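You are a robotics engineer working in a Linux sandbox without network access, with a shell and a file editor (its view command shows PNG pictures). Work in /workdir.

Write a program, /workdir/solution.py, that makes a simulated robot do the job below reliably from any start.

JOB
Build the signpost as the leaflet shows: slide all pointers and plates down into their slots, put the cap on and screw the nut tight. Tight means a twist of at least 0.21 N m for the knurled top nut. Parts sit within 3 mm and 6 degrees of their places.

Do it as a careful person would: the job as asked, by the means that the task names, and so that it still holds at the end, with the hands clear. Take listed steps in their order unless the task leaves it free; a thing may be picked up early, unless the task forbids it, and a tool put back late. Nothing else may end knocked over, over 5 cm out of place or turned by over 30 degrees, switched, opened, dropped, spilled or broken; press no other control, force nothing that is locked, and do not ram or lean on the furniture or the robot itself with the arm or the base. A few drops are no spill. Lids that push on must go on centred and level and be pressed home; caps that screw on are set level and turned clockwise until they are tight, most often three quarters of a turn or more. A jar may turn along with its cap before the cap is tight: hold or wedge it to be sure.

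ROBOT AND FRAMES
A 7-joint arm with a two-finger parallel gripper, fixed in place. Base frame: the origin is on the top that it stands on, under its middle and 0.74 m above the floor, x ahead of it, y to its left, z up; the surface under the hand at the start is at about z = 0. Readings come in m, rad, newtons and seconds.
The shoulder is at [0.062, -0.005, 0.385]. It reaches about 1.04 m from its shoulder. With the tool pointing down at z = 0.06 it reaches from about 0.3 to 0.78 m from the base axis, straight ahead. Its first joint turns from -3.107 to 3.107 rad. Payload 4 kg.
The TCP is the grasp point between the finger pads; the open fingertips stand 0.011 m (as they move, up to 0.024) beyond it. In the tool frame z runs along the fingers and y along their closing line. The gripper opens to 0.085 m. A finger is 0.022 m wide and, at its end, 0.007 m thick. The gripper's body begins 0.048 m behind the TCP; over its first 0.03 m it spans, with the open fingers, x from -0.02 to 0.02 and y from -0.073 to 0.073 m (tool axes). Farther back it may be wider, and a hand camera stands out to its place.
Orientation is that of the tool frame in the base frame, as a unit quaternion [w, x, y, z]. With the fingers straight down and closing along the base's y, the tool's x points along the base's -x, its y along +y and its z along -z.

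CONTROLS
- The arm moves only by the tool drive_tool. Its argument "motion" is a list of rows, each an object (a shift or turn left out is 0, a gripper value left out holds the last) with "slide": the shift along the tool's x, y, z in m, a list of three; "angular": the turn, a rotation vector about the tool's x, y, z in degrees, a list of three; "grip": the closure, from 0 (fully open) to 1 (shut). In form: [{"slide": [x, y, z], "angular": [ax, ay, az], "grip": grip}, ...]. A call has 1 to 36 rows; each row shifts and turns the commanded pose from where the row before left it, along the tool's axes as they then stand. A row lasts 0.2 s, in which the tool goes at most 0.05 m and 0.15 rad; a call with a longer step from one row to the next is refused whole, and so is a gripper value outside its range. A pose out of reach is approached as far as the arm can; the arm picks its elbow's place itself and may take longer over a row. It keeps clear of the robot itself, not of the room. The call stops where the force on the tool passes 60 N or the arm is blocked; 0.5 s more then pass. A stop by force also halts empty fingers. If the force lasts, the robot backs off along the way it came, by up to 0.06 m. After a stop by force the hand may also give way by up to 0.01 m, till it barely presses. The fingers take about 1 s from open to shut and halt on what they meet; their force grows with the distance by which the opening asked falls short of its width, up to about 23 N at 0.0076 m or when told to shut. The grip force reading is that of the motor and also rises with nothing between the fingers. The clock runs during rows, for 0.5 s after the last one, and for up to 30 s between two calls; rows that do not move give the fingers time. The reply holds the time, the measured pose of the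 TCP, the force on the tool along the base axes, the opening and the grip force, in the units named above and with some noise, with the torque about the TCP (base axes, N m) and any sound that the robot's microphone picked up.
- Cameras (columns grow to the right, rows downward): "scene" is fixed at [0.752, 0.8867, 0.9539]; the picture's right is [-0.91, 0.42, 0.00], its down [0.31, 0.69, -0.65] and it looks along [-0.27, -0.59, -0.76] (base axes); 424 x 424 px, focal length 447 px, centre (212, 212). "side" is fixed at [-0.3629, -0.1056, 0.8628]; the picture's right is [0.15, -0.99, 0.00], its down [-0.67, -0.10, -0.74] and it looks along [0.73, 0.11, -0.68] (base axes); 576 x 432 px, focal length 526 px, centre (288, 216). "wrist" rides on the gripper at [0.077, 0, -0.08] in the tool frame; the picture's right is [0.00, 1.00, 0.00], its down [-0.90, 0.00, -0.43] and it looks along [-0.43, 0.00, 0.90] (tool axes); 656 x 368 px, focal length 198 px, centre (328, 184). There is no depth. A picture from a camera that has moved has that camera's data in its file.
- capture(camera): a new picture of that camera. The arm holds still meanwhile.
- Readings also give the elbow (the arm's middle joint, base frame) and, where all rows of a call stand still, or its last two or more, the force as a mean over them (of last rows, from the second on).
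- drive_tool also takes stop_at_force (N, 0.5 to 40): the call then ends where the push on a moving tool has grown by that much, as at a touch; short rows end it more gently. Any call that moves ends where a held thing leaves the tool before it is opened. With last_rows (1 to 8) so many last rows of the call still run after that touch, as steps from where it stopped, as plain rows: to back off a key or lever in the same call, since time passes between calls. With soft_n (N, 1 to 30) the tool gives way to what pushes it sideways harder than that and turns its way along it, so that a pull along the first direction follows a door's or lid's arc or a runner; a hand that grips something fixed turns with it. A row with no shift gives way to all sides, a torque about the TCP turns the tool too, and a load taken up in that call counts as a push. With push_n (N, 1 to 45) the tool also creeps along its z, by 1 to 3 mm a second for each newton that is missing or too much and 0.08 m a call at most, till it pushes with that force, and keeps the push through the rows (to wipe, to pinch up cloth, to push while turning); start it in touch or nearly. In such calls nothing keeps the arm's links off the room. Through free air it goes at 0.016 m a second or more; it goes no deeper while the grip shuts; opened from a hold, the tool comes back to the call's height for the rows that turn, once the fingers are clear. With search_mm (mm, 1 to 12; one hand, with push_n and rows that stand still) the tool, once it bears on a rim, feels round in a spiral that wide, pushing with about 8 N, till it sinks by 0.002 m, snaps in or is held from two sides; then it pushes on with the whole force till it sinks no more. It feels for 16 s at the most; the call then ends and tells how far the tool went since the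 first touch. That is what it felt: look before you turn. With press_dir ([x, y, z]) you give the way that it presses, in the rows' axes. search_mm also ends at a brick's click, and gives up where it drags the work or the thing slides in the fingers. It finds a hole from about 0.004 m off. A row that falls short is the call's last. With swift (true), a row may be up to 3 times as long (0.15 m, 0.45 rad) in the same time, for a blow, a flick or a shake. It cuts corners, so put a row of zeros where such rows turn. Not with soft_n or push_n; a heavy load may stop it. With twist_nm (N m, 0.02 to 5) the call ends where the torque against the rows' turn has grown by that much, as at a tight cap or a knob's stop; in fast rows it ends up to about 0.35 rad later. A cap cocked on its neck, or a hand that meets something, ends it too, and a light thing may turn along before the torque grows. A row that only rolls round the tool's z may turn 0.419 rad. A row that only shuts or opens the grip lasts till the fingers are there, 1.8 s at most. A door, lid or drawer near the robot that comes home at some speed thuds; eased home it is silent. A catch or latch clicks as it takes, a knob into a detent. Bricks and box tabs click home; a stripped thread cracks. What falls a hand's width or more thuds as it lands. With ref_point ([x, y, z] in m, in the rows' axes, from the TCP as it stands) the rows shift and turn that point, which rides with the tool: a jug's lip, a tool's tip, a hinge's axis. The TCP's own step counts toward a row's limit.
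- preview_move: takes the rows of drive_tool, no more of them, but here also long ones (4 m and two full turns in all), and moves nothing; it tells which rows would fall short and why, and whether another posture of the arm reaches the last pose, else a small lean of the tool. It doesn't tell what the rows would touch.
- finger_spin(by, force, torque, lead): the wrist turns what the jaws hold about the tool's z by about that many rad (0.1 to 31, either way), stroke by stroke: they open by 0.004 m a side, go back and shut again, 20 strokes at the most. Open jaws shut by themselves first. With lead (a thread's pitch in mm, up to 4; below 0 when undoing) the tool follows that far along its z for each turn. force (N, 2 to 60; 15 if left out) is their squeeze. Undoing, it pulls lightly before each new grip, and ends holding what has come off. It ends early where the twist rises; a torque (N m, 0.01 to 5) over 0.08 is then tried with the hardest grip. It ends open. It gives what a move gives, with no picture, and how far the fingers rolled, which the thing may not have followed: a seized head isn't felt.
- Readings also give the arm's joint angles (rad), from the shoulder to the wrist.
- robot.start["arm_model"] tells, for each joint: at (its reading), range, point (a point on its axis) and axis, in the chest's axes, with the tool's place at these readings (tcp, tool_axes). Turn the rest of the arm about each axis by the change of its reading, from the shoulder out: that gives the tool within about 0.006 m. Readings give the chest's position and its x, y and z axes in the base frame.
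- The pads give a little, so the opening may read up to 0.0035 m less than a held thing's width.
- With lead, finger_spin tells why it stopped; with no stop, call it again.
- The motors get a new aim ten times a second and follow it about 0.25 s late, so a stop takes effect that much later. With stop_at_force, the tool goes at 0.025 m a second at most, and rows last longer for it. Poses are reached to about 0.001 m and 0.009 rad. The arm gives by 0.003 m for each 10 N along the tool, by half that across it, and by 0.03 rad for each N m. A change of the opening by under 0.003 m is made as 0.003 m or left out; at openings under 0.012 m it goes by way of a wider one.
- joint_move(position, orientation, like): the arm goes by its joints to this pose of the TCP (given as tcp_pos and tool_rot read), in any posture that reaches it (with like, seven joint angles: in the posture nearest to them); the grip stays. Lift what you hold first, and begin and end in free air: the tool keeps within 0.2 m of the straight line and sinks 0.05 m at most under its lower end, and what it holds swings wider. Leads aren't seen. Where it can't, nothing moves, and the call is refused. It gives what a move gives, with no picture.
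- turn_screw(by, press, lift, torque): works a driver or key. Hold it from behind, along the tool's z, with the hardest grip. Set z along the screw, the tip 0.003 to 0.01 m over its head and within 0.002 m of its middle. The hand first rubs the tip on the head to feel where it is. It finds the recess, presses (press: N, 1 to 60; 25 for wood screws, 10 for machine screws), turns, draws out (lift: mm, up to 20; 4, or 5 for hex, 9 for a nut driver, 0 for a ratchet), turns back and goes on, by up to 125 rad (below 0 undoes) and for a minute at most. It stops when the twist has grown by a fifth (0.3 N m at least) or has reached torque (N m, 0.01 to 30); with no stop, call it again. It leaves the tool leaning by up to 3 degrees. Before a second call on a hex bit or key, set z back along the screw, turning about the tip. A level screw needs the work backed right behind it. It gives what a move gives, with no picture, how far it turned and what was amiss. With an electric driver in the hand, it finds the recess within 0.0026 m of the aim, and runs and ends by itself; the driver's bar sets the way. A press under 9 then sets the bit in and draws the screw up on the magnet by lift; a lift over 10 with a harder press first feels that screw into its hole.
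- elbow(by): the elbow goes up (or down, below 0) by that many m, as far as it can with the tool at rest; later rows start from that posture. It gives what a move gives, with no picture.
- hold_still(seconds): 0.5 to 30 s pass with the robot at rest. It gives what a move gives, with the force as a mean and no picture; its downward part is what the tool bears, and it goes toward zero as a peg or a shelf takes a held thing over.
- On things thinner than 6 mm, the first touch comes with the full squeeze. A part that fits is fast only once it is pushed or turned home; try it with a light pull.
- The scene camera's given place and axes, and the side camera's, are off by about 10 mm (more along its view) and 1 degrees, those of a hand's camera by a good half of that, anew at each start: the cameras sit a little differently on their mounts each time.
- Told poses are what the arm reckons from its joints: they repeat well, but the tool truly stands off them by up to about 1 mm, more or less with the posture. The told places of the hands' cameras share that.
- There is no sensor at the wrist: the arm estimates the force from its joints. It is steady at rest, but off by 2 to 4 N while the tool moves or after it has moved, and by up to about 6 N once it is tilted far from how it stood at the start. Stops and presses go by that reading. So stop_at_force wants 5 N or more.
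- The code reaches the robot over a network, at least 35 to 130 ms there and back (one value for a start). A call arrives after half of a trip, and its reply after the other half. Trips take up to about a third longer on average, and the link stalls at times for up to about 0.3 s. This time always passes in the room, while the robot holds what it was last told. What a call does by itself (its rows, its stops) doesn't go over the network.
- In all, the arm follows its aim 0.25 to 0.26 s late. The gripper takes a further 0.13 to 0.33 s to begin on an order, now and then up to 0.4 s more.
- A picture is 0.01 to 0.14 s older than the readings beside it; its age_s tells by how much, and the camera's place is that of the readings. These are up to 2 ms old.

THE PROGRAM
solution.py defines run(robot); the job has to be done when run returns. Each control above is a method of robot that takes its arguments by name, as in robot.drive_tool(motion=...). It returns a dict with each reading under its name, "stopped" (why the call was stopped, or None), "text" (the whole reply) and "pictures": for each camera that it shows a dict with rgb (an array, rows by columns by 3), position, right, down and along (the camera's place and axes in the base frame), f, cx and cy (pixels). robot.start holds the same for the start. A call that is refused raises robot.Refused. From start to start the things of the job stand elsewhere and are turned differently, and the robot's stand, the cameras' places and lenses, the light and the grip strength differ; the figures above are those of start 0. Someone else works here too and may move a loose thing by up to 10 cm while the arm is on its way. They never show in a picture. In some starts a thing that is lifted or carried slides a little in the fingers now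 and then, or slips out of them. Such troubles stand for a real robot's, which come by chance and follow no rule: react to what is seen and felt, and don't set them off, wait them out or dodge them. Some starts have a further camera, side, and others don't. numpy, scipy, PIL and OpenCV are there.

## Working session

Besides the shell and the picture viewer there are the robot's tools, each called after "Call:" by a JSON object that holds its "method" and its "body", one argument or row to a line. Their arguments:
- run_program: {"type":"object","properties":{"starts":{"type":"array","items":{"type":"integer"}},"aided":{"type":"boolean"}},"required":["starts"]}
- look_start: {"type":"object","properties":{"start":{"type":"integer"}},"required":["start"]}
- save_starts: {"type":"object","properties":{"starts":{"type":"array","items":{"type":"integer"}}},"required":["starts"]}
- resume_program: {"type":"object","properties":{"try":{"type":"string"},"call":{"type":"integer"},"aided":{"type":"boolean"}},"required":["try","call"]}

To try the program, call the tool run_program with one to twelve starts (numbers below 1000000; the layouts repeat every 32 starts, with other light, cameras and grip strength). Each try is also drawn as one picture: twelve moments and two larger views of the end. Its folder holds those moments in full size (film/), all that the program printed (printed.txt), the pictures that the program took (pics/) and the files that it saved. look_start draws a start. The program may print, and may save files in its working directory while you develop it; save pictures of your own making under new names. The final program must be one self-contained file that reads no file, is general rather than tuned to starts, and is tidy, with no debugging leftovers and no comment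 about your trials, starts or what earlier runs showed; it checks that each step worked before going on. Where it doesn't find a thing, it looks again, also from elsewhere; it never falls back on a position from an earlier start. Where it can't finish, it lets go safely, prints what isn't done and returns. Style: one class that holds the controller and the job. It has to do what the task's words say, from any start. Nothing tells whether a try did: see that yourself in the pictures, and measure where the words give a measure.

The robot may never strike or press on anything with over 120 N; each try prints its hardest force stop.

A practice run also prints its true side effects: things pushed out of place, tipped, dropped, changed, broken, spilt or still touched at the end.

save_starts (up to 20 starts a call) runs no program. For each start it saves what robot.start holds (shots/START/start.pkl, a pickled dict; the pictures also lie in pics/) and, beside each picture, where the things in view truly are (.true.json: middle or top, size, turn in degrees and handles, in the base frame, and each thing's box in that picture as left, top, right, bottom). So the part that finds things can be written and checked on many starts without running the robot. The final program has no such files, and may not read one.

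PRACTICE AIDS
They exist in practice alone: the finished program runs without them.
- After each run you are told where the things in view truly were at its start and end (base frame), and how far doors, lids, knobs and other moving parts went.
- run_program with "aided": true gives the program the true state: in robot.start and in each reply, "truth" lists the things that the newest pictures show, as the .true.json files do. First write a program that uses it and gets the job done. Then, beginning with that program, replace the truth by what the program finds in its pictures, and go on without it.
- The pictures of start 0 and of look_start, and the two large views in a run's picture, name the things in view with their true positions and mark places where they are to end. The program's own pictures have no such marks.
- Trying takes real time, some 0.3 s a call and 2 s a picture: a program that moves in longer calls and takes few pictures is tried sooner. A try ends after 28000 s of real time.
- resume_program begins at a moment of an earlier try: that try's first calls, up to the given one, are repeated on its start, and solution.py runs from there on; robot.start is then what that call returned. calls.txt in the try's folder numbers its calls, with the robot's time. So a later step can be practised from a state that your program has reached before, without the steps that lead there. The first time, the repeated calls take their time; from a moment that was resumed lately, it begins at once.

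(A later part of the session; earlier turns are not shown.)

```bash
cd /workdir && cat src/c_vision.py
```

```text
# ---------------------------------------------------------------- pictures

def make_view(picture):
    """A picture with its camera, and a mask of the pixels that count."""
    rgb = picture['rgb'].astype(np.float32)
    pose = frame([picture['right'], picture['down'], picture['along']], picture['position'])
    return SimpleNamespace(rgb=rgb, pose=pose, focal=picture['f'], tool=None,
                           centre=np.array([picture['cx'] - 0.5, picture['cy'] - 0.5]),
                           clear=np.ones(rgb.shape[:2], np.float32), maps={})


def project(view, points):
    local = apply(inverse(view.pose), points)
    depth = local[..., 2:]
    return np.where(depth > 0.005, local[..., :2] / np.maximum(depth, 0.005) * view.focal + view.centre, -1e4)


def lookup(image, pixels):
    """The image's values at these pixels, zero outside it."""
    flat = pixels.reshape(-1, 2).astype(np.float32)
    padded = np.resize(flat, (len(flat) // 1024 + 1, 1024, 2))
    values = cv2.remap(image, padded, None, cv2.INTER_LINEAR)
    return values.reshape(-1, *image.shape[2:])[:len(flat)].reshape(*pixels.shape[:-1], *image.shape[2:])


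def paint(mask, view, point_sets, value):
    """Fill the outlines of convex point sets into a mask."""
    for points in point_sets:
        depth = apply(inverse(view.pose), points)[:, 2] - 0.01
        ahead, behind = points[depth > 0], points[depth <= 0]
        share = depth[depth > 0, None] / (depth[depth > 0, None] - depth[depth <= 0])
        cuts = ahead[:, None] + share[..., None] * (behind - ahead[:, None])
        if len(ahead):
            pixels = project(view, np.vstack([ahead, cuts.reshape(-1, 3)]))
            cv2.fillConvexPoly(mask, cv2.convexHull(np.round(pixels * 16).astype(np.int32)), value, shift=4)
    return mask


def tints(view):
    """Per pixel: redness, blueness and brightness (log ratios), measured against the wood in the picture."""
    if 'tints' not in view.maps:
        level = np.log(view.rgb + 8)
        red, green, blue = level.transpose(2, 0, 1)
        wood = level[(red > green + 0.1) & (green > blue + 0.15) & (view.clear > 0)]
        wood = wood if len(wood) > 500 else level.reshape(-1, 3)
        red, green, blue = (level - np.median(wood[wood[:, 1] >= np.median(wood[:, 1])], axis=0)).transpose(2, 0, 1)
        view.maps['tints'] = np.dstack([red - green, blue - green, green])
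    return view.maps['tints']


def ramp(value, low, high):
    return np.clip((value - low) / (high - low), 0, 1)


# Colours, as tests on a pixel's redness r, blueness b and brightness v.
COLOURS = {
    'green': lambda r, b, v: ramp(r + 0.4 * b, -0.15, -0.3) * ramp(b, 0.3, 0.15) * ramp(r, -0.1, -0.22),
    'blue': lambda r, b, v: ramp(b - r, 0.55, 0.85) * ramp(b, 0.35, 0.5) * ramp(r, 0.05, -0.1),
    'pink': lambda r, b, v: ramp(r, 0.08, 0.25) * ramp(b - 0.25 * r, 0.15, 0.3),
    'red': lambda r, b, v: ramp(r + 0.5 * b, 0.2, 0.38) * ramp(b - 0.25 * r, 0.22, 0.1) * ramp(b, -0.5, -0.35),
    'yellow': lambda r, b, v: ramp(b, -0.25, -0.5) * ramp(r + 0.3 * b, 0.08, -0.02) * ramp(r, -0.25, -0.15),
    'orange': lambda r, b, v: ramp(b, -0.22, -0.45) * ramp(r + 0.25 * b, 0.1, 0.2) * ramp(r + 0.5 * b, 0.5, 0.35),
    'brown': lambda r, b, v: (ramp(r, -0.05, 0.03) * ramp(b, -0.5, -0.35) * ramp(r + 0.5 * b, 0.32, 0.22)
                              * ramp(v - r, -0.4, -1.1)),
    'black': lambda r, b, v: ramp(v, -0.3, -0.55) * ramp(b - r, 0.15, 0.35) * ramp(b, 0.52, 0.42) * ramp(b, 0.05, 0.15),
    'white': lambda r, b, v: ramp(v, -0.75, -0.45) * ramp(b - r, 0.1, 0.25) * ramp(b - r, 0.8, 0.65) * ramp(r, 0.1, 0),
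    'walnut': lambda r, b, v: ramp(r + 0.6 * b - 0.15 * v, 0.04, 0.17) * ramp(np.hypot(r - 0.1, b), 0.3, 0.2),
    'dark': lambda r, b, v: ramp(v, -0.2, -0.5) * ramp(b - r, 0.4, 0.6) * ramp(b - r, 1.25, 1.05),
    'grey': lambda r, b, v: ramp(v, -0.7, -0.4) * ramp(b - r, 0.2, 0.4)}


def shade(view, name):
    """How much each pixel looks like this colour, 0 to 1."""
    if name not in view.maps:
        like = COLOURS[name](*tints(view).transpose(2, 0, 1))
        if name == 'brown':                     # brown wood is all around, but only the pointer bears letters
            like = 0.5 * like + 2 * brown_lettering(view)
        view.maps[name] = (like * view.clear).astype(np.float32)
    return view.maps[name]


def brown_lettering(view):
    """How much each pixel looks like white print on a dark, warm ground."""
    red, blue, bright = cv2.GaussianBlur(tints(view), (0, 0), 0.7).transpose(2, 0, 1)
    disc = cv2.getStructuringElement(cv2.MORPH_ELLIPSE, (13, 13))
    paler, brighter = (cv2.morphologyEx(level, cv2.MORPH_TOPHAT, disc) for level in (blue - red, bright))
    ground = cv2.morphologyEx(red, cv2.MORPH_CLOSE, disc)
    return (ramp(paler, 0.1, 0.3) * ramp(brighter, 0.15, 0.4) * ramp(bright - brighter, -0.35, -0.55)
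            * ramp(ground, 0, 0.06) * ramp(ground, 0.45, 0.35) * ramp(blue - red, -0.15, 0.05))


def slopes(view):
    """The colour gradient's structure tensor (xx, xy, yy), squashed so that every clear edge counts alike."""
    if 'slopes' not in view.maps:
        smooth = cv2.GaussianBlur(np.sqrt(view.rgb), (0, 0), 1.0)
        dx, dy = (cv2.Sobel(smooth, -1, *order, scale=1 / 8) for order in ((1, 0), (0, 1)))
        tensor = np.dstack([(dx * dx).sum(2), (dx * dy).sum(2), (dy * dy).sum(2)])
        view.maps['slopes'] = tensor / (tensor[..., :1] + tensor[..., 2:] + 0.3) * view.clear[..., None]
    return view.maps['slopes']


def seen_edges(view, shape, pose, screens=()):
    """The shape's edge points that this view shows: in its own frame, as pixels, and the edges' normals."""
    eye = view.pose[:3, 3]
    if not len(shape.points):                   # a round shape has no edges but its outline
        pixels = project(view, apply(pose, shape.corners[0]))
        ring = cv2.convexHull(pixels.astype(np.float32), returnPoints=False).ravel()
        normals = unit(pixels[np.roll(ring, 1)] - pixels[np.roll(ring, -1)])[:, ::-1] * [1, -1]
        shown = lookup(view.clear, pixels[ring]) > 0.99
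        return shape.corners[0][ring][shown], pixels[ring][shown], normals[shown]
    points = apply(pose, shape.points)
    pixels = project(view, points)
    along = project(view, points + shape.along @ pose[:3, :3].T * 1e-3) - pixels
    scale = view.focal * 1e-3 / np.linalg.norm(points - eye, axis=1)
    shown = (lookup(view.clear, pixels) > 0.99) & (np.linalg.norm(along, axis=1) > 0.1 * scale)
    for other, place in [(shape, pose), *screens]:
        shown &= ~blocked(other, place, eye, points, 0.997)
    return shape.points[shown], pixels[shown], unit(along[shown])[:, ::-1] * [1, -1]


def on_edge(view, pixels, normals):
    """How clearly the picture has an edge with these normals at these pixels (1 at best)."""
    tensor, (nx, ny) = lookup(slopes(view), pixels), normals.T
    across = tensor[..., 0] * nx * nx + 2 * tensor[..., 1] * nx * ny + tensor[..., 2] * ny * ny
    return 1.5 * across - 0.5 * (tensor[..., 0] + tensor[..., 2])


def edge_match(view, shape, pose, poses, screens=()):
    """For poses near the given one: the share of the shape's edges that lie on edges of the picture."""
    own, _, normals = seen_edges(view, shape, pose, screens)
    if len(own) < 8:
        return np.zeros(len(poses))
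    return on_edge(view, project(view, apply_each(poses, own)), normals).mean(1)


def profiles(image, pixels, normals, offsets):
    """The image along each normal, smoothed a little along the edge."""
    sideways = normals[:, None, None, ::-1] * [1, -1] * np.array([-0.8, 0, 0.8])[:, None]
    return lookup(image, pixels[:, None, None] + normals[:, None, None] * offsets[:, None, None] + sideways).mean(2)


def peak(strength, offsets, span):
    """Per row, the offset and the height of the strongest peak, with near ones preferred."""
    inner = strength[:, 1:-1]
    crest = (inner >= strength[:, :-2]) & (inner >= strength[:, 2:])
    best = (inner * crest * np.exp(-0.5 * (offsets[1:-1] / span) ** 2)).argmax(1) + 1
    before, at, after = (strength[np.arange(len(best)), best + k] for k in (-1, 0, 1))
    part = np.clip(0.5 * (before - after) / np.minimum(before - 2 * at + after, -1e-6), -1, 1)
    return offsets[best] + part * (offsets[1] - offsets[0]), at * crest.any(1)


def sharp_edges(view, shape, pose, span, screens=()):
    """Pair the shape's edge points with the picture's edges within span pixels: points, pixels, normals, weights."""
    own, pixels, normals = seen_edges(view, shape, pose, screens)
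    offsets = np.arange(-span - 1, span + 1.01, 0.25)
    colours = profiles(view.rgb, pixels, normals, offsets)
    found, height = peak(np.linalg.norm(colours[:, 6:] - colours[:, :-6], axis=2), offsets[3:-3], span)
    return own, pixels + normals * found[:, None], normals, ramp(height, 5, 30)


def misfit(view, pose, pairs):
    """The distances in pixels between the shape's edges at this pose and the edges they were paired with."""
    own, pixels, normals, _ = pairs
    return ((project(view, apply(pose, own)) - pixels) * normals).sum(1)


def adjust(errors, start, sigma, scale):
    """A few robust Gauss-Newton steps. errors(x) gives distances and their weights; x is held near 0 by sigma."""
    x = np.array(start, float)
    for _ in range(3):
        error, weight = errors(x)
        rates = np.array([(errors(x + 1e-6 * e)[0] - error) / 1e-6 for e in np.eye(len(x))])
        weight = weight / (1 + (error / scale) ** 2) ** 2 / (3 * scale) ** 2
        x -= np.linalg.solve((rates * weight) @ rates.T + np.diag(sigma ** -2.0),
                             rates @ (weight * error) + x / sigma ** 2)
    return x


def fit(shape, pose, views, sigma, spans, pair=sharp_edges, about=None, start=np.zeros(6)):
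    """Move the shape onto its edges in the views. sigma says how far it may shift and turn in the frame 'about'."""
    about = pose if about is None else about
    rest = inverse(about) @ pose
    sigma, step = np.maximum(sigma, 1e-6), start
    for span in spans:
        pairs = [pair(view, shape, about @ nudge(step) @ rest, span) for view in views]
        weights = np.concatenate([p[3] for p in pairs])

        def errors(x):
            moved = about @ nudge(x) @ rest
            return np.concatenate([misfit(v, moved, p) for v, p in zip(views, pairs)]), weights
        step = adjust(errors, step, sigma, 0.4 * span)
    return about @ nudge(step) @ rest


def grid_of(*ranges):
    """All combinations of values, from (half width, step) pairs."""
    axes = [np.arange(-round(half / step), round(half / step) + 1) * step for half, step in ranges]
    return np.stack(np.meshgrid(*axes, indexing='ij'), -1).reshape(-1, len(axes))


def post_in(view, guess, reach, headings):
    """The post's pose as this one view has it, and how well it matches."""
    best = (-1, guess)
    pixel = (view.pose[2, 3] - POST_TOP) / view.focal
    offsets = grid_of((reach, pixel), (reach, pixel))
    for degrees in headings:
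        pose = guess @ turn('z', degrees)
        poses = np.tile(pose, (len(offsets), 1, 1))
        poses[:, :2, 3] += offsets
        match = edge_match(view, POST, pose, poses)
        best = max(best, (match.max(), poses[match.argmax()]), key=lambda b: b[0])
    return best[1], best[0]


def post_sites(views):
    """Places on the table that look like the post's dark foot under its bright top, best first."""
    cell = 0.005
    ground = np.dstack(np.meshgrid(np.arange(-0.2, 0.85, cell), np.arange(-0.85, 0.85, cell)))
    radius = np.hypot(*np.meshgrid(*[np.arange(-20, 21) * cell] * 2))

    def ring(view, name, level, low, high):
        kernel = ((radius >= low) & (radius < high)).astype(np.float32)
        plan = lookup(shade(view, name), project(view, np.insert(ground, 2, level, axis=2)))
        return cv2.filter2D(plan, -1, kernel / kernel.sum())

    total = 0
    for view in views:
        foot = ring(view, 'dark', 0.008, 0.02, 0.05) - 1.5 * ring(view, 'dark', 0.008, 0.07, 0.09)
        top = ring(view, 'grey', POST_TOP, 0, 0.018) - ring(view, 'grey', POST_TOP, 0.03, 0.05)
        votes = np.clip(foot, 0, 1) * (0.3 + np.clip(cv2.dilate(top, np.ones((3, 3))), 0, 1))
        total = total + votes * 0.3 + cv2.dilate(votes, np.ones((9, 9))) ** 2
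    total[np.linalg.norm(ground, axis=2) < 0.18] = 0
    sites = []
    for _ in range(4):
        cell_at = np.unravel_index(total.argmax(), total.shape)
        sites.append((ground[cell_at], total[cell_at]))
        total[np.linalg.norm(ground - ground[cell_at], axis=2) < 0.1] = 0
    return sites


def calibrate(views, mount, post, rough):
    """From views all round the post: the camera's true pose on the hand, the post's, and how well they match.
    rough says that neither is known well enough yet to pair the post's edges with those of the pictures."""
    x, sigma = np.zeros(9), np.array([0.008, 0.008, 0.012, 0.01, 0.01, 0.01, 0.02, 0.02, 0.1])

    def post_at(x):
        for view in views:
            view.pose = view.tool @ mount @ nudge(x[:6])
        return post @ nudge([x[6], x[7], 0, 0, 0, x[8]])

    if rough:
        ways = [[post_in(view, post @ turn('z', side), 0.014, (-4, -2, 0, 2, 4)) for view in views]
                for side in (0, 90, 180, 270)]
        alone = [pose for pose, _ in max(ways, key=lambda way: sum(match for _, match in way))]
        post, top = alone[0], POST.points[POST.points[:, 2] > 0.1][::4]
        marks = [project(view, apply(pose, top)) for view, pose in zip(views, alone)]

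        def mark_errors(x):
            points = apply(post_at(x), top)
            error = np.concatenate([(project(view, points) - mark).ravel() for view, mark in zip(views, marks)])
            return error, np.ones(len(error))
        for scale in (20, 5, 2):
            x = adjust(mark_errors, x, sigma, scale)
    for span in (3, 3, 2, 1.5, 1.2, 1.2):
        pairs = [sharp_edges(view, POST, post_at(x), span) for view in views]
        weights = np.concatenate([p[3] for p in pairs])
        x = adjust(lambda x: (np.concatenate([misfit(view, post_at(x), p) for view, p in zip(views, pairs)]), weights),
                   x, sigma, 0.4 * span)
    pose = post_at(x)
    return mount @ nudge(x[:6]), pose, np.mean([edge_match(view, POST, pose, pose[None])[0] for view in views])


def surround(view, shape, pose):
    """Points, in the shape's frame, that this view shows just outside its outline."""
    own, _, normals = seen_edges(view, shape, pose)
    points, eye = apply(pose, own), view.pose[:3, 3]
    width = 0.002 + 2 * np.linalg.norm(points - eye, axis=1, keepdims=True) / view.focal
    both = np.vstack([points + side * width * (normals @ view.pose[:3, :2].T) for side in (1, -1)])
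    return apply(inverse(pose), both[~blocked(shape, pose, eye, both, np.inf)])


def shown_size(view, shape, pose):
    """How large the view shows the shape: the root of its unhidden area in pixels."""
    pixels = project(view, apply(pose, shape.core))
    share = lookup(view.clear, pixels).mean()
    if share < 0.3 or np.abs(pixels).max() > 3000:
        return 0
    return share * np.sqrt(cv2.contourArea(cv2.convexHull(pixels.astype(np.float32))) + 0.5 * np.ptp(pixels, axis=0).max())


def best_views(views, shape, pose, count):
    sizes = [shown_size(view, shape, pose) for view in views]
    return [views[k] for k in np.argsort(sizes)[::-1][:count] if sizes[k] > 0]


def contrast(views, shape, colour, pose, poses):
    """For poses near the given one: how much more the shape has of the colour than its surround."""
    sums = np.zeros((2, 2, len(poses)))
    for view in views:
        weight = np.sqrt(shown_size(view, shape, pose))
        for side, points in enumerate((shape.core, surround(view, shape, pose))):
            if len(points):
                pixels = project(view, apply_each(poses, points))
                sums[side] += [weight * lookup(image, pixels).mean(1) for image in (shade(view, colour), view.clear)]
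    inside, outside = sums[:, 0] / (sums[:, 1] + 0.3)
    return inside - outside


def likeness(views, shape, colour, pose):
    """How well the views show the shape at this pose, by its colour and by its edges (about 1 at best)."""
    if not views:
        return 0
    edges = np.average([edge_match(view, shape, pose, pose[None])[0] for view in views],
                       weights=[shown_size(view, shape, pose) + 1e-6 for view in views])
    return 0.5 * (contrast(views, shape, colour, pose, pose[None])[0] + edges)


def climb(score, about, own, sigma, chance):
    """The step for which the pose about @ step @ own scores best, from ever narrower random steps."""
    mean, spread = np.zeros(6), np.array(sigma, float)
    for _ in range(8):
        steps = mean + spread * chance.normal(size=(150, 6))
        steps[0] = mean
        value = score(about @ nudge(mean) @ own, about @ nudges(steps) @ own) - 0.004 * ((steps / sigma) ** 2).sum(1)
        best = steps[np.argsort(value)[-15:]]
        mean, spread = best.mean(0), 0.7 * np.sqrt(((best - mean) ** 2).mean(0)) + 0.15 * spread
    return mean


def between_fingers(views, mount, name, guess):
    """A held part's pose in the tool frame, near the guess, and how well it matches. Between the pads it can only
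    slide and pivot in their plane. The hand has moved between the views, so only the part's edges show in all."""
    kind, colour = kind_of(name), colour_of(name)
    shape, pivots = FINE.get(kind, KINDS[kind][0]), kind != 'nut'
    views = [SimpleNamespace(**{**vars(view), 'pose': mount}) for view in views]
    tensors = np.array([slopes(view) for view in views])
    weakest = (tensors[..., :1] + tensors[..., 2:]).argmin(0)
    steady = SimpleNamespace(**{**vars(views[0]), 'maps': {'slopes': np.take_along_axis(tensors, weakest[None], 0)[0],
                                                           colour: np.min([shade(v, colour) for v in views], 0)}})
    pads = shift(z=0.008)
    own = inverse(pads) @ guess
    sight = unit((guess[:3, 3] - mount[:3, 3]) * [1, 0, 1])
    sigma = np.array([0.002, 0.0005, 0.002, 0.005, 0.06, 0.005] if pivots else [0.002, 0.0005, 0.0003, 0, 0, 0]) + 1e-5
    across, deep, pivot = grid_of((0.0072, 0.0004), (0.006, 0.002), (0.012 * pivots, 0.012)).T
    band = np.c_[np.outer(across, np.cross([0, 1, 0], sight)) + np.outer(deep, sight), np.outer(pivot, [0, 1, 0])]

    def doubt(steps):
        return 0.015 * np.sqrt(1 + ((steps / sigma) ** 2).sum(-1))

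    def outline(pose):
        """The shape's edge points, each place in the picture counted once."""
        _, pixels, normals = seen_edges(steady, shape, pose)
        single = np.unique((pixels / 2).round(), axis=0, return_index=True)[1]
        return pixels[single], normals[single]

    size, fits = max(len(outline(guess)[0]), 1), []
    for middle in grid_of((0.252 * pivots, 0.036)) * np.eye(6)[4]:
        near, poses = pads @ nudge(middle) @ own, pads @ nudges(middle + band) @ own
        merits = (edge_match(steady, shape, near, poses) + 0.3 * contrast([steady], shape, colour, near, poses)
                  - doubt(middle + band))
        pose = fit(shape, poses[merits.argmax()], views, sigma, (1.5, 1.2, 1.2), about=pads)
        explained = 0.25 + (on_edge(steady, *outline(pose)) - 0.25).sum() / size
        fits.append((pose, explained - doubt(step_of(inverse(pads) @ pose @ inverse(own)))))
    return max(fits, key=lambda found: found[1])


def sites(views, name, post, count):
    """Places and headings on the table where the views show the thing's colour in about its size, best first."""
    _, (length, width), levels, _ = KINDS[kind_of(name)]
    cell = 0.005
    ground = np.dstack(np.meshgrid(*[np.arange(-half, half, cell) for half in BENCH]))
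    found = seen = 0
    for view in views:
        for level in levels:
            if level not in view.maps:
                view.maps[level] = project(view, apply(post, np.insert(ground, 2, level, axis=2))).astype(np.float32)
            found = found + lookup(shade(view, colour_of(name)), view.maps[level])
            seen = seen + lookup(view.clear, view.maps[level])
    plan = found / (seen + 0.5)
    reach = int((np.hypot(length, width) / 2 + 0.03) / cell)
    x, y = np.meshgrid(*[np.arange(-reach, reach + 1) * cell] * 2)
    headings, votes = np.arange(0, 180, 10), []
    for angle in np.radians(headings):
        out = np.maximum(np.abs(x * np.cos(angle) + y * np.sin(angle)) - length / 2,
                         np.abs(y * np.cos(angle) - x * np.sin(angle)) - width / 2)
        inner, outer = out < 0, (out > 0.012) & (out < 0.03)
        votes.append(cv2.filter2D(plan, -1, inner / inner.sum() - outer / outer.sum(), borderType=cv2.BORDER_CONSTANT))
    votes, found = np.array(votes), []
    for _ in range(count):
        k, row, column = np.unravel_index(votes.argmax(), votes.shape)
        if votes[k, row, column] < max(0.03, 0.3 * found[0][1] if found else 0):
            break
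        found.append((post @ shift(*ground[row, column]) @ turn('z', headings[k]), votes[k, row, column]))
        votes[:, np.linalg.norm(ground - ground[row, column], axis=2) < 0.25 * length + 0.02] = 0
    return [site for site, _ in found]


def polish(views, name, pose):
    """The thing's pose on the edges near this pose, and its likeness there."""
    shape, _, _, rests = KINDS[kind_of(name)]
    near = best_views(views, shape, pose, 5)
    if not near:
        return 0, pose
    way = max(rests, key=lambda way: abs(way.pose[2, :3] @ pose[2, :3]))
    sigma = np.r_[0.008, 0.008, way.sigma[0], [way.sigma[1:].max()] * 2, 0.1]
    pose = fit(shape, pose, near[:3], sigma, (4, 3, 2, 1.5), about=shift(*apply(pose, way.middle)))
    return likeness(near, shape, colour_of(name), pose), pose


def place_at(views, name, site, chance):
    """The thing's likeliest pose near a site, and its likeness there."""
    shape, (length, width), _, rests = KINDS[kind_of(name)]
    colour, tries = colour_of(name), []
    for way in rests:
        for degrees in (0, 180) if length > width else (0, 45):
            about = site @ turn('z', degrees) @ shift(*apply(way.pose, way.middle))
            own = inverse(about) @ site @ turn('z', degrees) @ way.pose
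            near = best_views(views, shape, about @ own, 5)
            if near:
                sigma = np.r_[0.006 + 0.08 * length, 0.008 + 0.3 * width, way.sigma, 0.08 + 0.003 / length + 0.1 * width / length]
                step = climb(lambda pose, poses: contrast(near, shape, colour, pose, poses), about, own, sigma, chance)
                score, pose = polish(near, name, about @ nudge(step) @ own)
                tries.append((score - 0.03 * (way is not rests[0]), pose, way))
    if not tries:
        return 0, None
    score, pose, way = max(tries, key=lambda t: t[0])
    if kind_of(name) == 'pointer':              # its two ends look much alike
        middle = shift(*way.middle)
        ends = [pose @ middle @ turn('y', end) @ shift(x) @ inverse(middle) @ turn('x', end)
                for end in (0, 180) for x in (-0.024, -0.012, 0, 0.012, 0.024)]
        return max((polish(views, name, end) for end in ends), key=lambda t: t[0])
    return score, pose


def find(views, name, post, chance, hints=()):
    """The thing's likeliest pose on the table, and its likeness there. The hints are further sites to try."""
    return max((place_at(views, name, site, chance) for site in [*hints, *sites(views, name, post, 3)]),
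               key=lambda t: t[0], default=(0, None))


def without(views, shape, pose, outside=False):
    """The views with this shape blanked out, or all that lies outside it."""
    cut = []
    for view in views:
        mask = paint(np.zeros(view.clear.shape, np.uint8), view, [apply(pose, c) for c in shape.corners], 1)
        keep = 1 - cv2.dilate(1 - mask if outside else mask, np.ones((3, 3)))
        tints(view)
        maps = {key: image for key, image in view.maps.items() if key == 'tints' or not isinstance(key, str)}
        cut.append(SimpleNamespace(**{**vars(view), 'clear': view.clear * keep, 'maps': maps}))
    return cut


def reads_upright(views, name, pose):
    """How much better a pointer's words match the right way up than upside down, at this pose."""
    words = np.zeros((60, 520), np.uint8)
    cv2.putText(words, WORDS[name], (10, 40), cv2.FONT_HERSHEY_SIMPLEX, 1.2, 255, 4, cv2.LINE_AA)
    left, _, width, _ = cv2.boundingRect(words)
    patterns = [cv2.GaussianBlur(cv2.resize(words[:, left:left + width].astype(np.float32), size,
                                            interpolation=cv2.INTER_AREA), (0, 0), 2)
                for size in product((276, 284, 292), (46, 53, 60))]
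    total = 0
    for view in best_views(views, POINTER, pose, 3):
        side = 1 if apply(inverse(pose), view.pose[:3, 3])[1] > 0 else -1
        x, z = np.meshgrid(np.arange(25, 188, 0.5)[::-side], np.arange(18, -18, -0.5))
        pixels = project(view, apply(pose, np.dstack([x, np.full(x.shape, 2 * side), z]) / 1000))
        face = lookup(view.rgb, pixels)[..., 1]
        ink = np.abs(face - np.median(face)) * lookup(view.clear, pixels)
        up, down = (max(cv2.matchTemplate(ink[::way, ::way].copy(), pattern, cv2.TM_CCOEFF_NORMED).max()
                        for pattern in patterns) for way in (1, -1))
        total += max(up, down) ** 2 * (up - down)
    return total
```

```bash
cd /workdir && cat src/d_arm.py src/e_ctrl.py
```

```text
# ---------------------------------------------------------------- the arm

def arm_model(start):
    """The joints' axes at the start's readings, in the base frame, and what the closed-form solver needs."""
    told = start['arm_model']
    chest = frame(start['chest axes'], start['chest position'])
    axes = unit(np.array(told['axis']) @ chest[:3, :3].T)
    arm = SimpleNamespace(at=np.array(told['at']), limits=np.array(told['range']), points=apply(chest, told['point']),
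                          axes=axes, cross=np.array([np.cross(np.eye(3), a) for a in axes]),
                          tool=chest @ frame(told['tool_axes'], told['tcp']))
    tool, joints, _ = forward(arm, np.zeros(7))
    arm.shoulder = np.r_[joints[0, 0, :2], joints[0, 1, 2]]
    arm.upper, arm.fore, arm.hand = np.diff(np.r_[joints[0, [1, 3, 5], 2], tool[0, 2, 3]])
    arm.upright = tool[0, :3, :3]
    return arm


def forward(arm, angles):
    """For rows of joint angles: the tool's poses, and the joints' points and axes."""
    change = np.atleast_2d(angles) - arm.at
    moved = np.tile(np.eye(4), (len(change), 1, 1))
    points, axes = np.empty((2, len(change), 7, 3))
    for j, (point, cross) in enumerate(zip(arm.points, arm.cross)):
        points[:, j] = moved[:, :3, :3] @ point + moved[:, :3, 3]
        axes[:, j] = moved[:, :3, :3] @ arm.axes[j]
        angle = change[:, j, None, None]
        moved[:, :3, :3] = moved[:, :3, :3] @ (np.eye(3) + np.sin(angle) * cross + (1 - np.cos(angle)) * cross @ cross)
        moved[:, :3, 3] = points[:, j] - moved[:, :3, :3] @ point
    return moved @ arm.tool, points, axes


def settle(arm, poses, angles, steps=8):
    """The joint angles near the given ones that reach the poses, and by how far they miss."""
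    angles = np.atleast_2d(angles).copy()
    for _ in range(steps):
        tool, points, axes = forward(arm, angles)
        twist = Rotation.from_matrix(poses[..., :3, :3] @ tool[:, :3, :3].transpose(0, 2, 1)).as_rotvec()
        error = np.c_[poses[..., :3, 3] - tool[:, :3, 3], 0.3 * twist]
        rates = np.concatenate([np.cross(axes, tool[:, None, :3, 3] - points), 0.3 * axes], 2)
        pull = np.linalg.solve(rates.transpose(0, 2, 1) @ rates + 1e-4 * np.eye(6), error[..., None])
        angles += np.clip((rates @ pull)[..., 0], -0.3, 0.3)
    return angles, np.linalg.norm(error, axis=1)


def postures(arm, poses, swivel, flip):
    """Closed-form joint angles with the elbow swung out of the vertical by swivel, leaving out the small
    offsets of the links. flip (1 or -1) picks the wrist's side. Rows out of reach have a straight elbow."""
    reach = poses[:, :3, 3] - arm.hand * poses[:, :3, 2] - arm.shoulder
    length = np.linalg.norm(reach, axis=1)
    way = unit(reach)
    above = unit(UP - way * way[:, 2:])
    lift = np.arccos(np.clip((arm.upper ** 2 + length ** 2 - arm.fore ** 2) / (2 * arm.upper * length), -1, 1))
    aside = np.cos(swivel)[:, None] * above + np.sin(swivel)[:, None] * np.cross(way, above)
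    upper = np.cos(lift)[:, None] * way + np.sin(lift)[:, None] * aside
    ahead = np.where((upper[:, :2] * way[:, :2]).sum(1) < 0, -1, 1)
    first, second = np.arctan2(ahead * upper[:, 1], ahead * upper[:, 0]), ahead * np.arccos(upper[:, 2].clip(-1, 1))
    fore = Rotation.from_euler('ZY', np.c_[first, second]).inv().apply(unit(reach - arm.upper * upper))
    third, fourth = -np.arctan2(fore[:, 1], fore[:, 0]), np.arccos(fore[:, 2].clip(-1, 1))
    elbow = Rotation.from_euler('ZY', np.c_[first, second]) * Rotation.from_euler('ZY', np.c_[-third, fourth])
    wrist = elbow.inv().as_matrix() @ poses[:, :3, :3] @ arm.upright.T
    return np.c_[first, second, third, fourth, -np.arctan2(flip * wrist[:, 1, 2], flip * wrist[:, 0, 2]),
                 flip * np.arccos(wrist[:, 2, 2].clip(-1, 1)), -np.arctan2(flip * wrist[:, 2, 1], -flip * wrist[:, 2, 0])]


def strain(arm, angles):
    """How awkward postures are: 0 well inside the joints' ranges, infinite outside them."""
    room = np.minimum(angles - arm.limits[:, 0] - [0, 0, 0, 0.17, 0, 0, 0], arm.limits[:, 1] - angles)
    return np.where(room.min(-1) > 0.03, (np.maximum(0, 1 - room / 0.4) ** 2).sum(-1), np.inf)


def box(pose, low, high):
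    """An obstacle: the box from low to high (mm) in the frame of the pose."""
    low, high = np.array(low) / 1000, np.array(high) / 1000
    return SimpleNamespace(local=inverse(pose @ shift(*(low + high) / 2)), half=(high - low) / 2)


def gaps(balls, boxes):
    """For rows of balls: each row's least gap to any of the boxes, up to FAR."""
    def distance(points, obstacle):
        out = np.abs(apply(obstacle.local, points)) - obstacle.half
        return np.sqrt((np.maximum(out, 0) ** 2).sum(-1)) + np.minimum(out.max(-1), 0)
    middle = balls[..., :3].mean(1)
    size = (np.linalg.norm(balls[..., :3] - middle[:, None], axis=2) + balls[..., 3]).max(1)
    least = np.full(len(balls), FAR)
    for obstacle in boxes:
        near = distance(middle, obstacle) - size < least
        if near.any():
            least[near] = np.minimum(least[near], (distance(balls[near, :, :3], obstacle) - balls[near, :, 3]).min(1))
    return least


def carried(poses, balls):
    """Balls of the tool frame, placed at each of the poses."""
    centres = apply_each(poses, balls[:, :3])
    return np.concatenate([centres, np.broadcast_to(balls[:, 3:], (*centres.shape[:2], 1))], 2)


def arm_balls(points):
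    """The arm as balls, from its joints' points; the first six are the upper arm and the elbow."""
    links = [(1, 3, s, 0.058) for s in (0.2, 0.36, 0.52, 0.68, 0.84)] + [(3, 5, 0, 0.072)]
    links += [(3, 5, s, 0.052) for s in (0.2, 0.4, 0.6, 0.8)] + [(5, 6, 0, 0.057)]
    links += [(5, 6, s, 0.045) for s in (0.25, 0.5, 0.75)]
    a, b, share, radius = np.array(links).T
    centres = points[:, a.astype(int)] * (1 - share[:, None]) + points[:, b.astype(int)] * share[:, None]
    return np.concatenate([centres, np.broadcast_to(radius[:, None], (*centres.shape[:2], 1))], 2)


FAR = 0.08
ROBOT_STAND = [box(np.eye(4), (-105, -145, 0), (120, 225, 103)), box(np.eye(4), (-85, 145, 0), (-15, 215, 1500))]
ROBOT_COLUMN = box(np.eye(4), (5, -55, 0), (115, 55, 440))
TABLE = box(np.eye(4), (-3000, -3000, -1000), (3000, 3000, 0))


def stance_costs(kind):
    """For each stance and hold: what it costs to set the part down so from that hold."""
    holds, costs = HOLDS[kind], []
    for stance, cost in STANCES[kind]:
        gap = np.zeros(len(holds.gape))
        for gape in np.unique(holds.gape):
            rows = holds.gape == gape
            gap[rows] = gaps(carried(stance @ holds.grip[rows], hand_balls(gape)), [TABLE])
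        slant = np.arccos(-(stance @ holds.grip)[:, 2, 2].clip(-1, 1))
        costs.append(np.where((gap > 0.001) & (slant < 1.65), cost + 0.3 * slant, np.inf))
    return np.array(costs)


SETTING_DOWN = {kind: stance_costs(kind) for kind in STANCES}


# ---------------------------------------------------------------- the controller and the job

BACK = 0.05                     # the hand's straight way to a part and away from it
LIFT = 0.045                    # a part's straight way up from the table
HOVER = 0.03                    # and down to the post
ENGAGED = 0.04                  # a T that is this deep in its slot slides on by itself
REGRASP = 4                     # what setting a part down to grasp it anew counts among the costs

Setback = RuntimeError          # a step did not work: the job looks again and takes another go at it


class SignpostBuilder:
    """The controller and the job."""

    def __init__(self, robot):
        self.robot = robot
        self.arm = arm_model(robot.start)
        self.chance = np.random.default_rng(0)
        self.read(robot.start)
        self.aim = self.tool                    # the commanded pose
        self.mount = None                       # the hand camera's pose in the tool frame
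        self.post = None
        self.room = [TABLE]                     # what never moves, as boxes
        self.things = {}                        # where the other things were last seen
        self.done = []
        self.on_post = None                     # the part that went to the post and is yet to be checked there
        self.held = None                        # the part in the hand, its pose in the tool frame and its hold
        self.in_hand = None
        self.hold = None

    # ------------------------------------------------------------ moving

    def read(self, reply):
        w, x, y, z = reply['tool_rot']
        self.tool = frame(Rotation.from_quat([x, y, z, w]).as_matrix().T, reply['tcp_pos'])
        self.angles = np.array(reply['joint angles'])
        self.opening = reply['width']
        self.reply = reply
        return reply

    def drive(self, poses, step=0.02, **options):
        """Go straight from pose to pose. Tells why the arm stopped short, or None."""
        rows, at = [], self.aim
        for goal in poses:
            change = step_of(inverse(at) @ goal)
            count = int(np.ceil(max(np.linalg.norm(change[:3]) / step, np.linalg.norm(change[3:]) / 0.1, 1)))
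            rows += [at @ nudge(change * (k + 1) / count) for k in range(count)]
            at = goal
        for first in range(0, len(rows), 36):
            part = rows[first:first + 36]
            steps = [step_of(inverse(a) @ b) for a, b in zip([self.aim] + part, part)]
            motion = [{'slide': s[:3].tolist(), 'angular': np.degrees(s[3:]).tolist()} for s in steps]
            stopped = self.read(self.robot.drive_tool(motion=motion, **options))['stopped']
            if stopped or np.abs(step_of(inverse(part[-1]) @ self.tool) / [1, 1, 1, 8, 8, 8]).max() > 0.006:
                self.aim = self.tool
                return stopped or 'it fell short'
            self.aim = part[-1]
        return None

    def move(self, *poses, **options):
        """Drive through free air."""
        stopped = self.drive(poses, **options)
        if stopped:
            raise Setback(f'the arm stopped: {stopped}')

    def set_fingers(self, opening):
        self.read(self.robot.drive_tool(motion=[{'grip': float(np.clip(1 - opening / 0.085, 0, 1))}]))

    def obstacles(self, without=(), things=None):
        boxes = list(self.room)
        for name, pose in (self.things if things is None else things).items():
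            if name != self.held and name not in without:
                lifts = np.arange(0, rise_of(name) + 0.01, 0.02) if name == self.on_post else [0]
                boxes += [box(shift(z=up) @ pose, *bounds) for up in lifts for bounds in BULK[kind_of(name)]]
        return boxes

    def own_balls(self):
        """The hand and its load as balls in the tool frame."""
        balls = hand_balls(self.opening)
        return np.vstack([balls, carried(self.in_hand[None], BALLS[kind_of(self.held)])[0]]) if self.held else balls

    def arm_gap(self, angles, boxes, balls):
        """The least gap of the arm's links to the boxes, and of the hand's balls to the arm itself."""
        tool, points, _ = forward(self.arm, angles)
        links, hand = arm_balls(points), carried(tool, balls[::3])
        own = np.linalg.norm(hand[:, :, None, :3] - links[:, None, :9, :3], axis=3)
        own = (own - hand[:, :, None, 3] - links[:, None, :9, 3]).min((1, 2))
        return np.min([gaps(links[:, :10], boxes + ROBOT_STAND), gaps(links[:, 10:], boxes + ROBOT_STAND),
                       gaps(links[:, 6:], [ROBOT_COLUMN]), own], 0)

    @staticmethod
    def hand_gap(poses, boxes, balls):
        return gaps(carried(poses, balls), boxes + ROBOT_STAND + [ROBOT_COLUMN])

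    def posture_costs(self, chains):
        """For chains of tool poses that are driven in one posture: all postures' joint angles, and their costs."""
        count, length = chains.shape[:2]
        angles, costs = [], []
        for swivel, flip in product((0, 0.35, -0.35, 0.7, -0.7), (1, -1)):
            chain = postures(self.arm, chains.reshape(-1, 4, 4), np.full(count * length, swivel), flip)
            chain = chain.reshape(count, length, 7)
            jump = np.abs(np.diff(chain, axis=1, prepend=chain[:, :1])).max((1, 2))
            angles.append(chain)
            costs.append(np.where(jump < 1.2, strain(self.arm, chain).max(1), np.inf) + abs(swivel) + (flip < 0))
        return np.stack(angles, 1), np.stack(costs, 1)

    def reach_costs(self, chains, costs):
        """The costs of the chains with that of their best posture, not yet minding what the arm may meet."""
        costs = np.array(costs, float)
        open_ = np.isfinite(costs)
        if open_.any():
            costs[open_] += self.posture_costs(chains[open_])[1].min(1)
        return costs

    def choose(self, chains, costs, boxes, balls, travel_cost=0.1):
        """The cheapest chain of tool poses that the arm can follow: its index and first joint angles, or None."""
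        indices = np.flatnonzero(np.isfinite(costs))
        if not len(indices):
            return None
        angles, extra = self.posture_costs(chains[indices])
        total = extra + np.asarray(costs)[indices, None] + travel_cost * np.abs(angles[:, :, 0] - self.angles).max(2)
        order = np.argsort(total, axis=None)[:min(np.isfinite(total).sum(), 1200)]
        for first in range(0, len(order), 40):
            index, posture = np.unravel_index(order[first:first + 40], total.shape)
            exact, miss = settle(self.arm, chains[indices[index]].reshape(-1, 4, 4), angles[index, posture].reshape(-1, 7))
            fine = (miss < 5e-4) & np.isfinite(strain(self.arm, exact)) & (self.arm_gap(exact, boxes, balls) > 0.008)
            for k in np.flatnonzero(fine.reshape(len(index), -1).all(1)):
                return indices[index[k]], exact[k * chains.shape[1]]
        return None

    def route(self, goal):
        """Joint angles to pass, from where the arm is to the goal, that keep it and its load clear of everything."""
        boxes, balls = self.obstacles(), self.own_balls()
        ends = np.array([self.angles, goal])

        def gap_at(angles):
            tool = forward(self.arm, angles)[0]
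            return tool[:, :3, 3], np.minimum(self.hand_gap(tool, boxes, balls), self.arm_gap(angles, boxes, balls))
        end_places, end_gaps = gap_at(ends)

        def free(a, b):
            count = int(np.abs((b - a) * [3, 3, 2, 2, 1.2, 1.2, 0.6]).sum() / 0.08) + 2
            places, gap = gap_at(np.linspace(a, b, count))
            needed = end_gaps - 0.003 + 0.1 * np.linalg.norm(places[:, None] - end_places, axis=2)
            return (gap >= np.minimum(needed.min(1), 0.025)).all()

        def raised(angles, height):
            pose = forward(self.arm, angles)[0][0]
            outward = np.linalg.norm(pose[:2, 3]) - np.clip(np.linalg.norm(pose[:2, 3]), 0.4, 0.55)
            pose[:3, 3] += height * (UP - 1.5 * outward * unit(pose[:3, 3] * [1, 1, 0]))
            return np.clip(settle(self.arm, pose, angles, 5)[0][0], *(self.arm.limits + [0.05, -0.05]).T)

        if free(*ends):
            return [goal]
        first, last = ([end] + [r for r in (raised(end, h) for h in (0.06, 0.12, 0.2, 0.3)) if free(end, r)]
                       for end in ends)
        for _, i, j in sorted((i + j, i, j) for i in range(len(first)) for j in range(len(last)))[1:]:
            if free(first[i], last[j]):
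                return [first[i]][:i] + [last[j]][:j] + [goal]
        for attempt in range(150):
            via = (first[-1] + last[-1]) / 2 + self.chance.normal(size=7) * (0.15 + attempt * 0.006)
            if np.isfinite(strain(self.arm, via)) and free(first[-1], via) and free(via, last[-1]):
                return [first[-1], via, last[-1], goal]
        return None

    def travel(self, pose, corners):
        """Bring the tool to the pose, by way of these joint angles."""
        stops = [self.angles]
        for corner in corners:
            count = int(np.abs((corner - stops[-1]) * [1, 1, 1, 1, 0.7, 0.7, 0.4]).max() / 0.9) + 1
            stops += list(np.linspace(stops[-1], corner, count + 1)[1:])
        for k, angles in enumerate(stops[1:], 2):
            target = pose if k == len(stops) else forward(self.arm, angles)[0][0]
            x, y, z, w = Rotation.from_matrix(target[:3, :3]).as_quat().tolist()
            try:
                reply = self.robot.joint_move(position=target[:3, 3].tolist(), orientation=[w, x, y, z],
                                              like=angles.tolist())
            except self.robot.Refused:
                return False
            self.read(reply)
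            self.aim = self.tool if reply['stopped'] else target
            if reply['stopped']:
                raise Setback(f'the arm stopped: {reply["stopped"]}')
        return True

    def go_to_best(self, chains, costs, travel_cost=0.1):
        """Travel to the start of the cheapest of these chains that the arm can get to and follow. Gives its index."""
        costs = np.array(costs, float)
        for _ in range(6):
            choice = self.choose(chains, costs, self.obstacles(), self.own_balls(), travel_cost)
            if choice is None:
                break
            index, goal = choice
            corners = self.route(goal)
            if corners and self.travel(chains[index, 0], corners):
                return index
            costs[index] = np.inf
        raise Setback('no clear way for the arm')

    def go_to_free(self, poses, costs):
        clear = self.hand_gap(poses, self.obstacles(), self.own_balls()) > 0.025
        return self.go_to_best(poses[:, None], np.where(clear, costs, np.inf), 0.3)
```

```bash
cd /workdir && cat src/f_look.py
```

```text
    # ------------------------------------------------------------ looking

    def look(self):
        """A picture of the hand's camera."""
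        view = make_view(self.robot.capture(camera='wrist')['pictures']['wrist'])
        if self.mount is None:
            self.mount = inverse(self.tool) @ view.pose
        view.tool, view.pose = self.tool, self.tool @ self.mount
        paint(view.clear, view, [apply(view.tool, part) for part in finger_outlines(self.opening)], 0)
        view.clear = cv2.erode(view.clear, np.ones((5, 5)) if self.post is not None else np.ones((25, 25)))
        return view

    def look_at(self, target, distance, dislike=None):
        """A picture of the target from about that distance. dislike gives a cost for each place of the camera."""
        eyes, costs = [], []
        for side, slant, stretch in product(range(0, 360, 20), (12, 25, 38, 50, 62), (1, 1.3, 1.7)):
            eyes.append(shift(*target) @ turn('z', side) @ turn('y', slant) @ shift(z=distance * stretch))
            costs.append(slant / 40 + 3 * (stretch - 1))
        eyes = np.array(eyes)
        costs = costs + (dislike(eyes[:, :3, 3]) if dislike else np.zeros(len(eyes)))
        rolls = np.array([turn('x', 180) @ turn('z', roll) @ turn('x', -17) for roll in range(30, 360, 60)])
        poses = (eyes[:, None] @ rolls @ inverse(self.mount)).reshape(-1, 4, 4)
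        self.go_to_free(poses, np.repeat(costs, len(rolls)) + np.arccos(-poses[:, 2, 2].clip(-1, 1)))
        return self.look()

    def look_closely(self, name, pose, earlier=(), from_the_side=False):
        """A picture that shows the thing's face unhidden, from another side than the earlier pictures."""
        shape, (length, _), _, _ = KINDS[kind_of(name)]
        middle, marks = middle_of(name, pose), apply(pose, shape.core[::3])
        face = {'pointer': pose[:3, 1], 'plate': pose[:3, 0]}.get(kind_of(name), UP)
        screens = [(POST, self.post), (ROBOT, np.eye(4))]
        screens += [(KINDS[kind_of(n)][0], p) for n, p in self.things.items() if n != name and n in STEPS]

        def dislike(eyes):
            ways = unit(eyes - middle)
            hidden = [np.any([blocked(s, p, eye, marks, 0.99) for s, p in screens], 0).mean() for eye in eyes]
            same = sum(np.maximum(0, 1 - np.linalg.norm(ways - unit(v.pose[:3, 3] - middle), axis=1) / 0.9)
                       for v in earlier)
            return (6 * np.array(hidden) + 4 * np.maximum(0, 0.55 - np.abs(ways @ face)) + 4 * same
                    + 6 * from_the_side * ways[:, 2])
        return self.look_at(middle, 0.17 + 0.35 * length, dislike)

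    def find_post(self):
        """Find the post, tell its front by the slots, and learn on it how the hand's camera truly sits."""
        views = [make_view(self.robot.capture(camera='scene')['pictures']['scene']), self.look()]
        roll = -np.sign(self.angles[6] + 1e-3) * np.radians(100)
        for _ in range(3):
            for place, votes in post_sites(views):
                if votes > 0.4 or (len(views) == 4 and votes > 0.05):
                    try:
                        return self.inspect_post(place)
                    except Setback:
                        self.room = [TABLE]
            angles = np.r_[self.angles[:6], np.clip(self.angles[6] + roll, -2.8, 2.8)]
            self.travel(forward(self.arm, angles)[0][0], [angles])
            views.append(self.look())
        raise Setback('the post was not found')

    def over_post(self, place, height, degrees):
        """Take the upright hand over a place, with its camera on the side of one of these bearings."""
        poses = np.array([shift(*place[:2], height) @ turn('z', d) @ shift(x) @ turn('x', 180)
                          for x in (-0.02, 0.01) for d in degrees])
        self.go_to_free(poses, np.repeat([0, 0.5], len(degrees)))
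        return self.look()

    def inspect_post(self, place):
        self.room = [TABLE, box(shift(*place), (-70, -70, 0), (70, 70, 255))]
        views = [self.over_post(place, 0.34, range(0, 360, 20))]
        post, match = post_in(views[0], shift(*place), 0.045, range(0, 360, 5))
        if match < 0.3:
            raise Setback('no post here')
        bearing = heading(self.aim)
        for offset in sorted((90, 180, 270), reverse=bool(self.angles[6] > 0)):
            with suppress(Setback):
                views.append(self.over_post(post[:2, 3], 0.305, bearing + offset + np.array([0, 10, -10])))
        views.append(self.over_post(post[:2, 3], 0.42, heading(self.aim) + np.array([0, 15, -15])))
        mount, post, match = calibrate(views, self.mount, post, rough=True)
        if match < 0.35:
            raise Setback('no post here')
        self.mount, self.post = mount, post
        wall = box(post, (-2000, 1000 * BENCH[1] - 10, 0), (2000, 1000, 2000))
        self.room = [TABLE, wall] + [box(post, *bounds) for bounds in BULK['post']]
        return views

    def refine_post(self, views):
        """Slanted views of the post's top settle what the upright ones leave open."""
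        top, slanted = apply(self.post, [0, 0, POST_TOP]), []
        for side in (30, 150, 270):
            wanted = apply(self.post @ shift(z=POST_TOP) @ turn('z', side) @ turn('y', 55), 0.13 * UP)
            slanted.append(self.look_at(top, 0.13, lambda eyes: 40 * np.linalg.norm(eyes - wanted, axis=1)))
        self.mount, self.post, _ = calibrate(views + slanted, self.mount, self.post, rough=False)

    def table_only(self, views, but=None):
        """The views with all blanked out that is known not to be the thing asked for, or a base of it."""
        views = without(without(views, ROBOT, np.eye(4)), POST, self.post)
        if but == 'leaflet':
            return views
        views = without(views, BENCH_TOP, self.post, outside=True)
        for name, pose in self.things.items():
            if name not in (but, self.held) and (kind_of(name) not in ('rack', 'stand') or kind_of(but) == 'rack'):
                views = without(views, KINDS[kind_of(name)][0], pose)
        return views

    def search(self, name, views):
        """The thing's likeness in these views and its pose. Its last place and its neighbours give hints."""
        views, last = self.table_only(views, name), self.things.get(name)
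        hints = [] if last is None else [last @ shift(*middle_of(name, np.eye(4)))]
        if name in ('plate stand', 'house name plate') and not hints and 'snowflake plate' in self.things:
            apart = 0.045 if name == 'plate stand' else 0.09
            hints = [self.things['snowflake plate'] @ shift(0.005, side * apart) for side in (1, -1)]
        across = 90 * (kind_of(name) in ('plate', 'stand'))
        hints = [shift(*hint[:2, 3]) @ turn('z', heading(hint) + across) for hint in hints]
        found = [find(views, name, self.post, self.chance, hints)] + ([] if last is None else [polish(views, name, last)])
        score, pose = max(found, key=lambda t: t[0])
        if pose is not None and kind_of(name) == 'pointer':
            expected = 0.5 * pose[2, 2] + (0 if last is None else 0.5 * pose[:3, 2] @ last[:3, 2])
            pose = pose @ turn('x', 180 * (reads_upright(views, name, pose) + 0.02 * expected < 0))
        return score, pose

    def survey(self, views, names):
        """Look over both halves of the table and note where these things are. Gives those that are in doubt."""
        views, doubtful = list(views), []
        for side in sorted((-1, 1), key=lambda s: np.linalg.norm(apply(self.post, [s, 0, 0]) - self.tool[:3, 3])):
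            with suppress(Setback):
                views.append(self.look_at(apply(self.post, [0.3 * side, self.chance.uniform(-0.12, 0.02), 0]), 0.42))
        for name in names:
            self.things.pop(name, None)
            score, pose = self.search(name, views)
            if score > 0.25:
                self.things[name] = pose
            if score < 0.45:
                doubtful.append(name)
        return doubtful

    def locate(self, name):
        """Measure a part's pose from close by, and look for it if it is not where it was. Gives the pictures."""
        views = []
        for _ in range(5):
            if name in self.things:
                before = self.things[name]
                views = [self.look_closely(name, before)]
                views.append(self.look_closely(name, before, views))
                score, pose = self.search(name, views)
                if score > 0.35:
                    self.things[name] = pose
                    if np.linalg.norm(middle_of(name, pose) - middle_of(name, before)) < 0.05:
                        self.check_neighbours(name, views)
                        return views
                    continue
            self.survey(views, [name])
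        raise Setback(f'the {name} was not found')

    def check_neighbours(self, name, views):
        """Correct the places of the loose things round a part, where its pictures show them elsewhere."""
        for other in STEPS:
            if other not in (name, *self.done) and other in self.things:
                if np.linalg.norm(middle_of(other, self.things[other]) - middle_of(name, self.things[name])) < 0.16:
                    there, _ = polish(self.table_only(views, other), other, self.things[other])
                    score, pose = self.search(other, views) if there < 0.3 else (0, None)
                    if score > 0.5:
                        self.things[other] = pose

    def gauge(self):
        """Measure how the held part sits between the fingers."""
        for _ in range(2):
            views = [self.look()]
            aside = np.array([self.aim @ shift(x, y, -0.008) for x, y in product((0.008, -0.008), repeat=2)])
            self.move(aside[self.hand_gap(aside, self.obstacles(), self.own_balls()).argmax()])
            views.append(self.look())
            self.check_grip()
            pose, match = between_fingers(views, self.mount, self.held, self.in_hand)
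            if match > 0.3:
                self.in_hand = pose
            if match > 0.45:
                return

    def sight_post(self, view):
        """By how much this picture shows the post shifted: the arm's own small errors differ with its posture."""
        screens = [(KINDS[kind_of(self.held)][0], view.tool @ self.in_hand)]
        screens += [(KINDS[kind_of(name)][0], self.things[name]) for name in self.done]
        seen = fit(POST, self.post, [view], np.array([0.0006, 0.0006, 0, 0, 0, 0]), (2.5, 1.5, 1.2),
                   pair=lambda *given: sharp_edges(*given, screens))
        return seen[:3, 3] - self.post[:3, 3]

    def height_on_post(self, name):
        """How far above its seat the part shows, or None if it isn't on the post."""
        shape, seat = KINDS[kind_of(name)][0], self.post @ seat_of(name)
        heights = np.arange(-0.003, rise_of(name), 0.001)
        poses, views = np.array([shift(z=h) @ seat for h in heights]), []
        for _ in range(3):
            views.append(self.look_closely(name, seat, views, from_the_side=True))
            scores = (contrast(views[-1:], shape, colour_of(name), seat, poses)
                      + edge_match(views[-1], shape, seat, poses, [(POST, self.post)]))
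            if scores.max() > 0.55:
                return heights[scores.argmax()]
        return None
```

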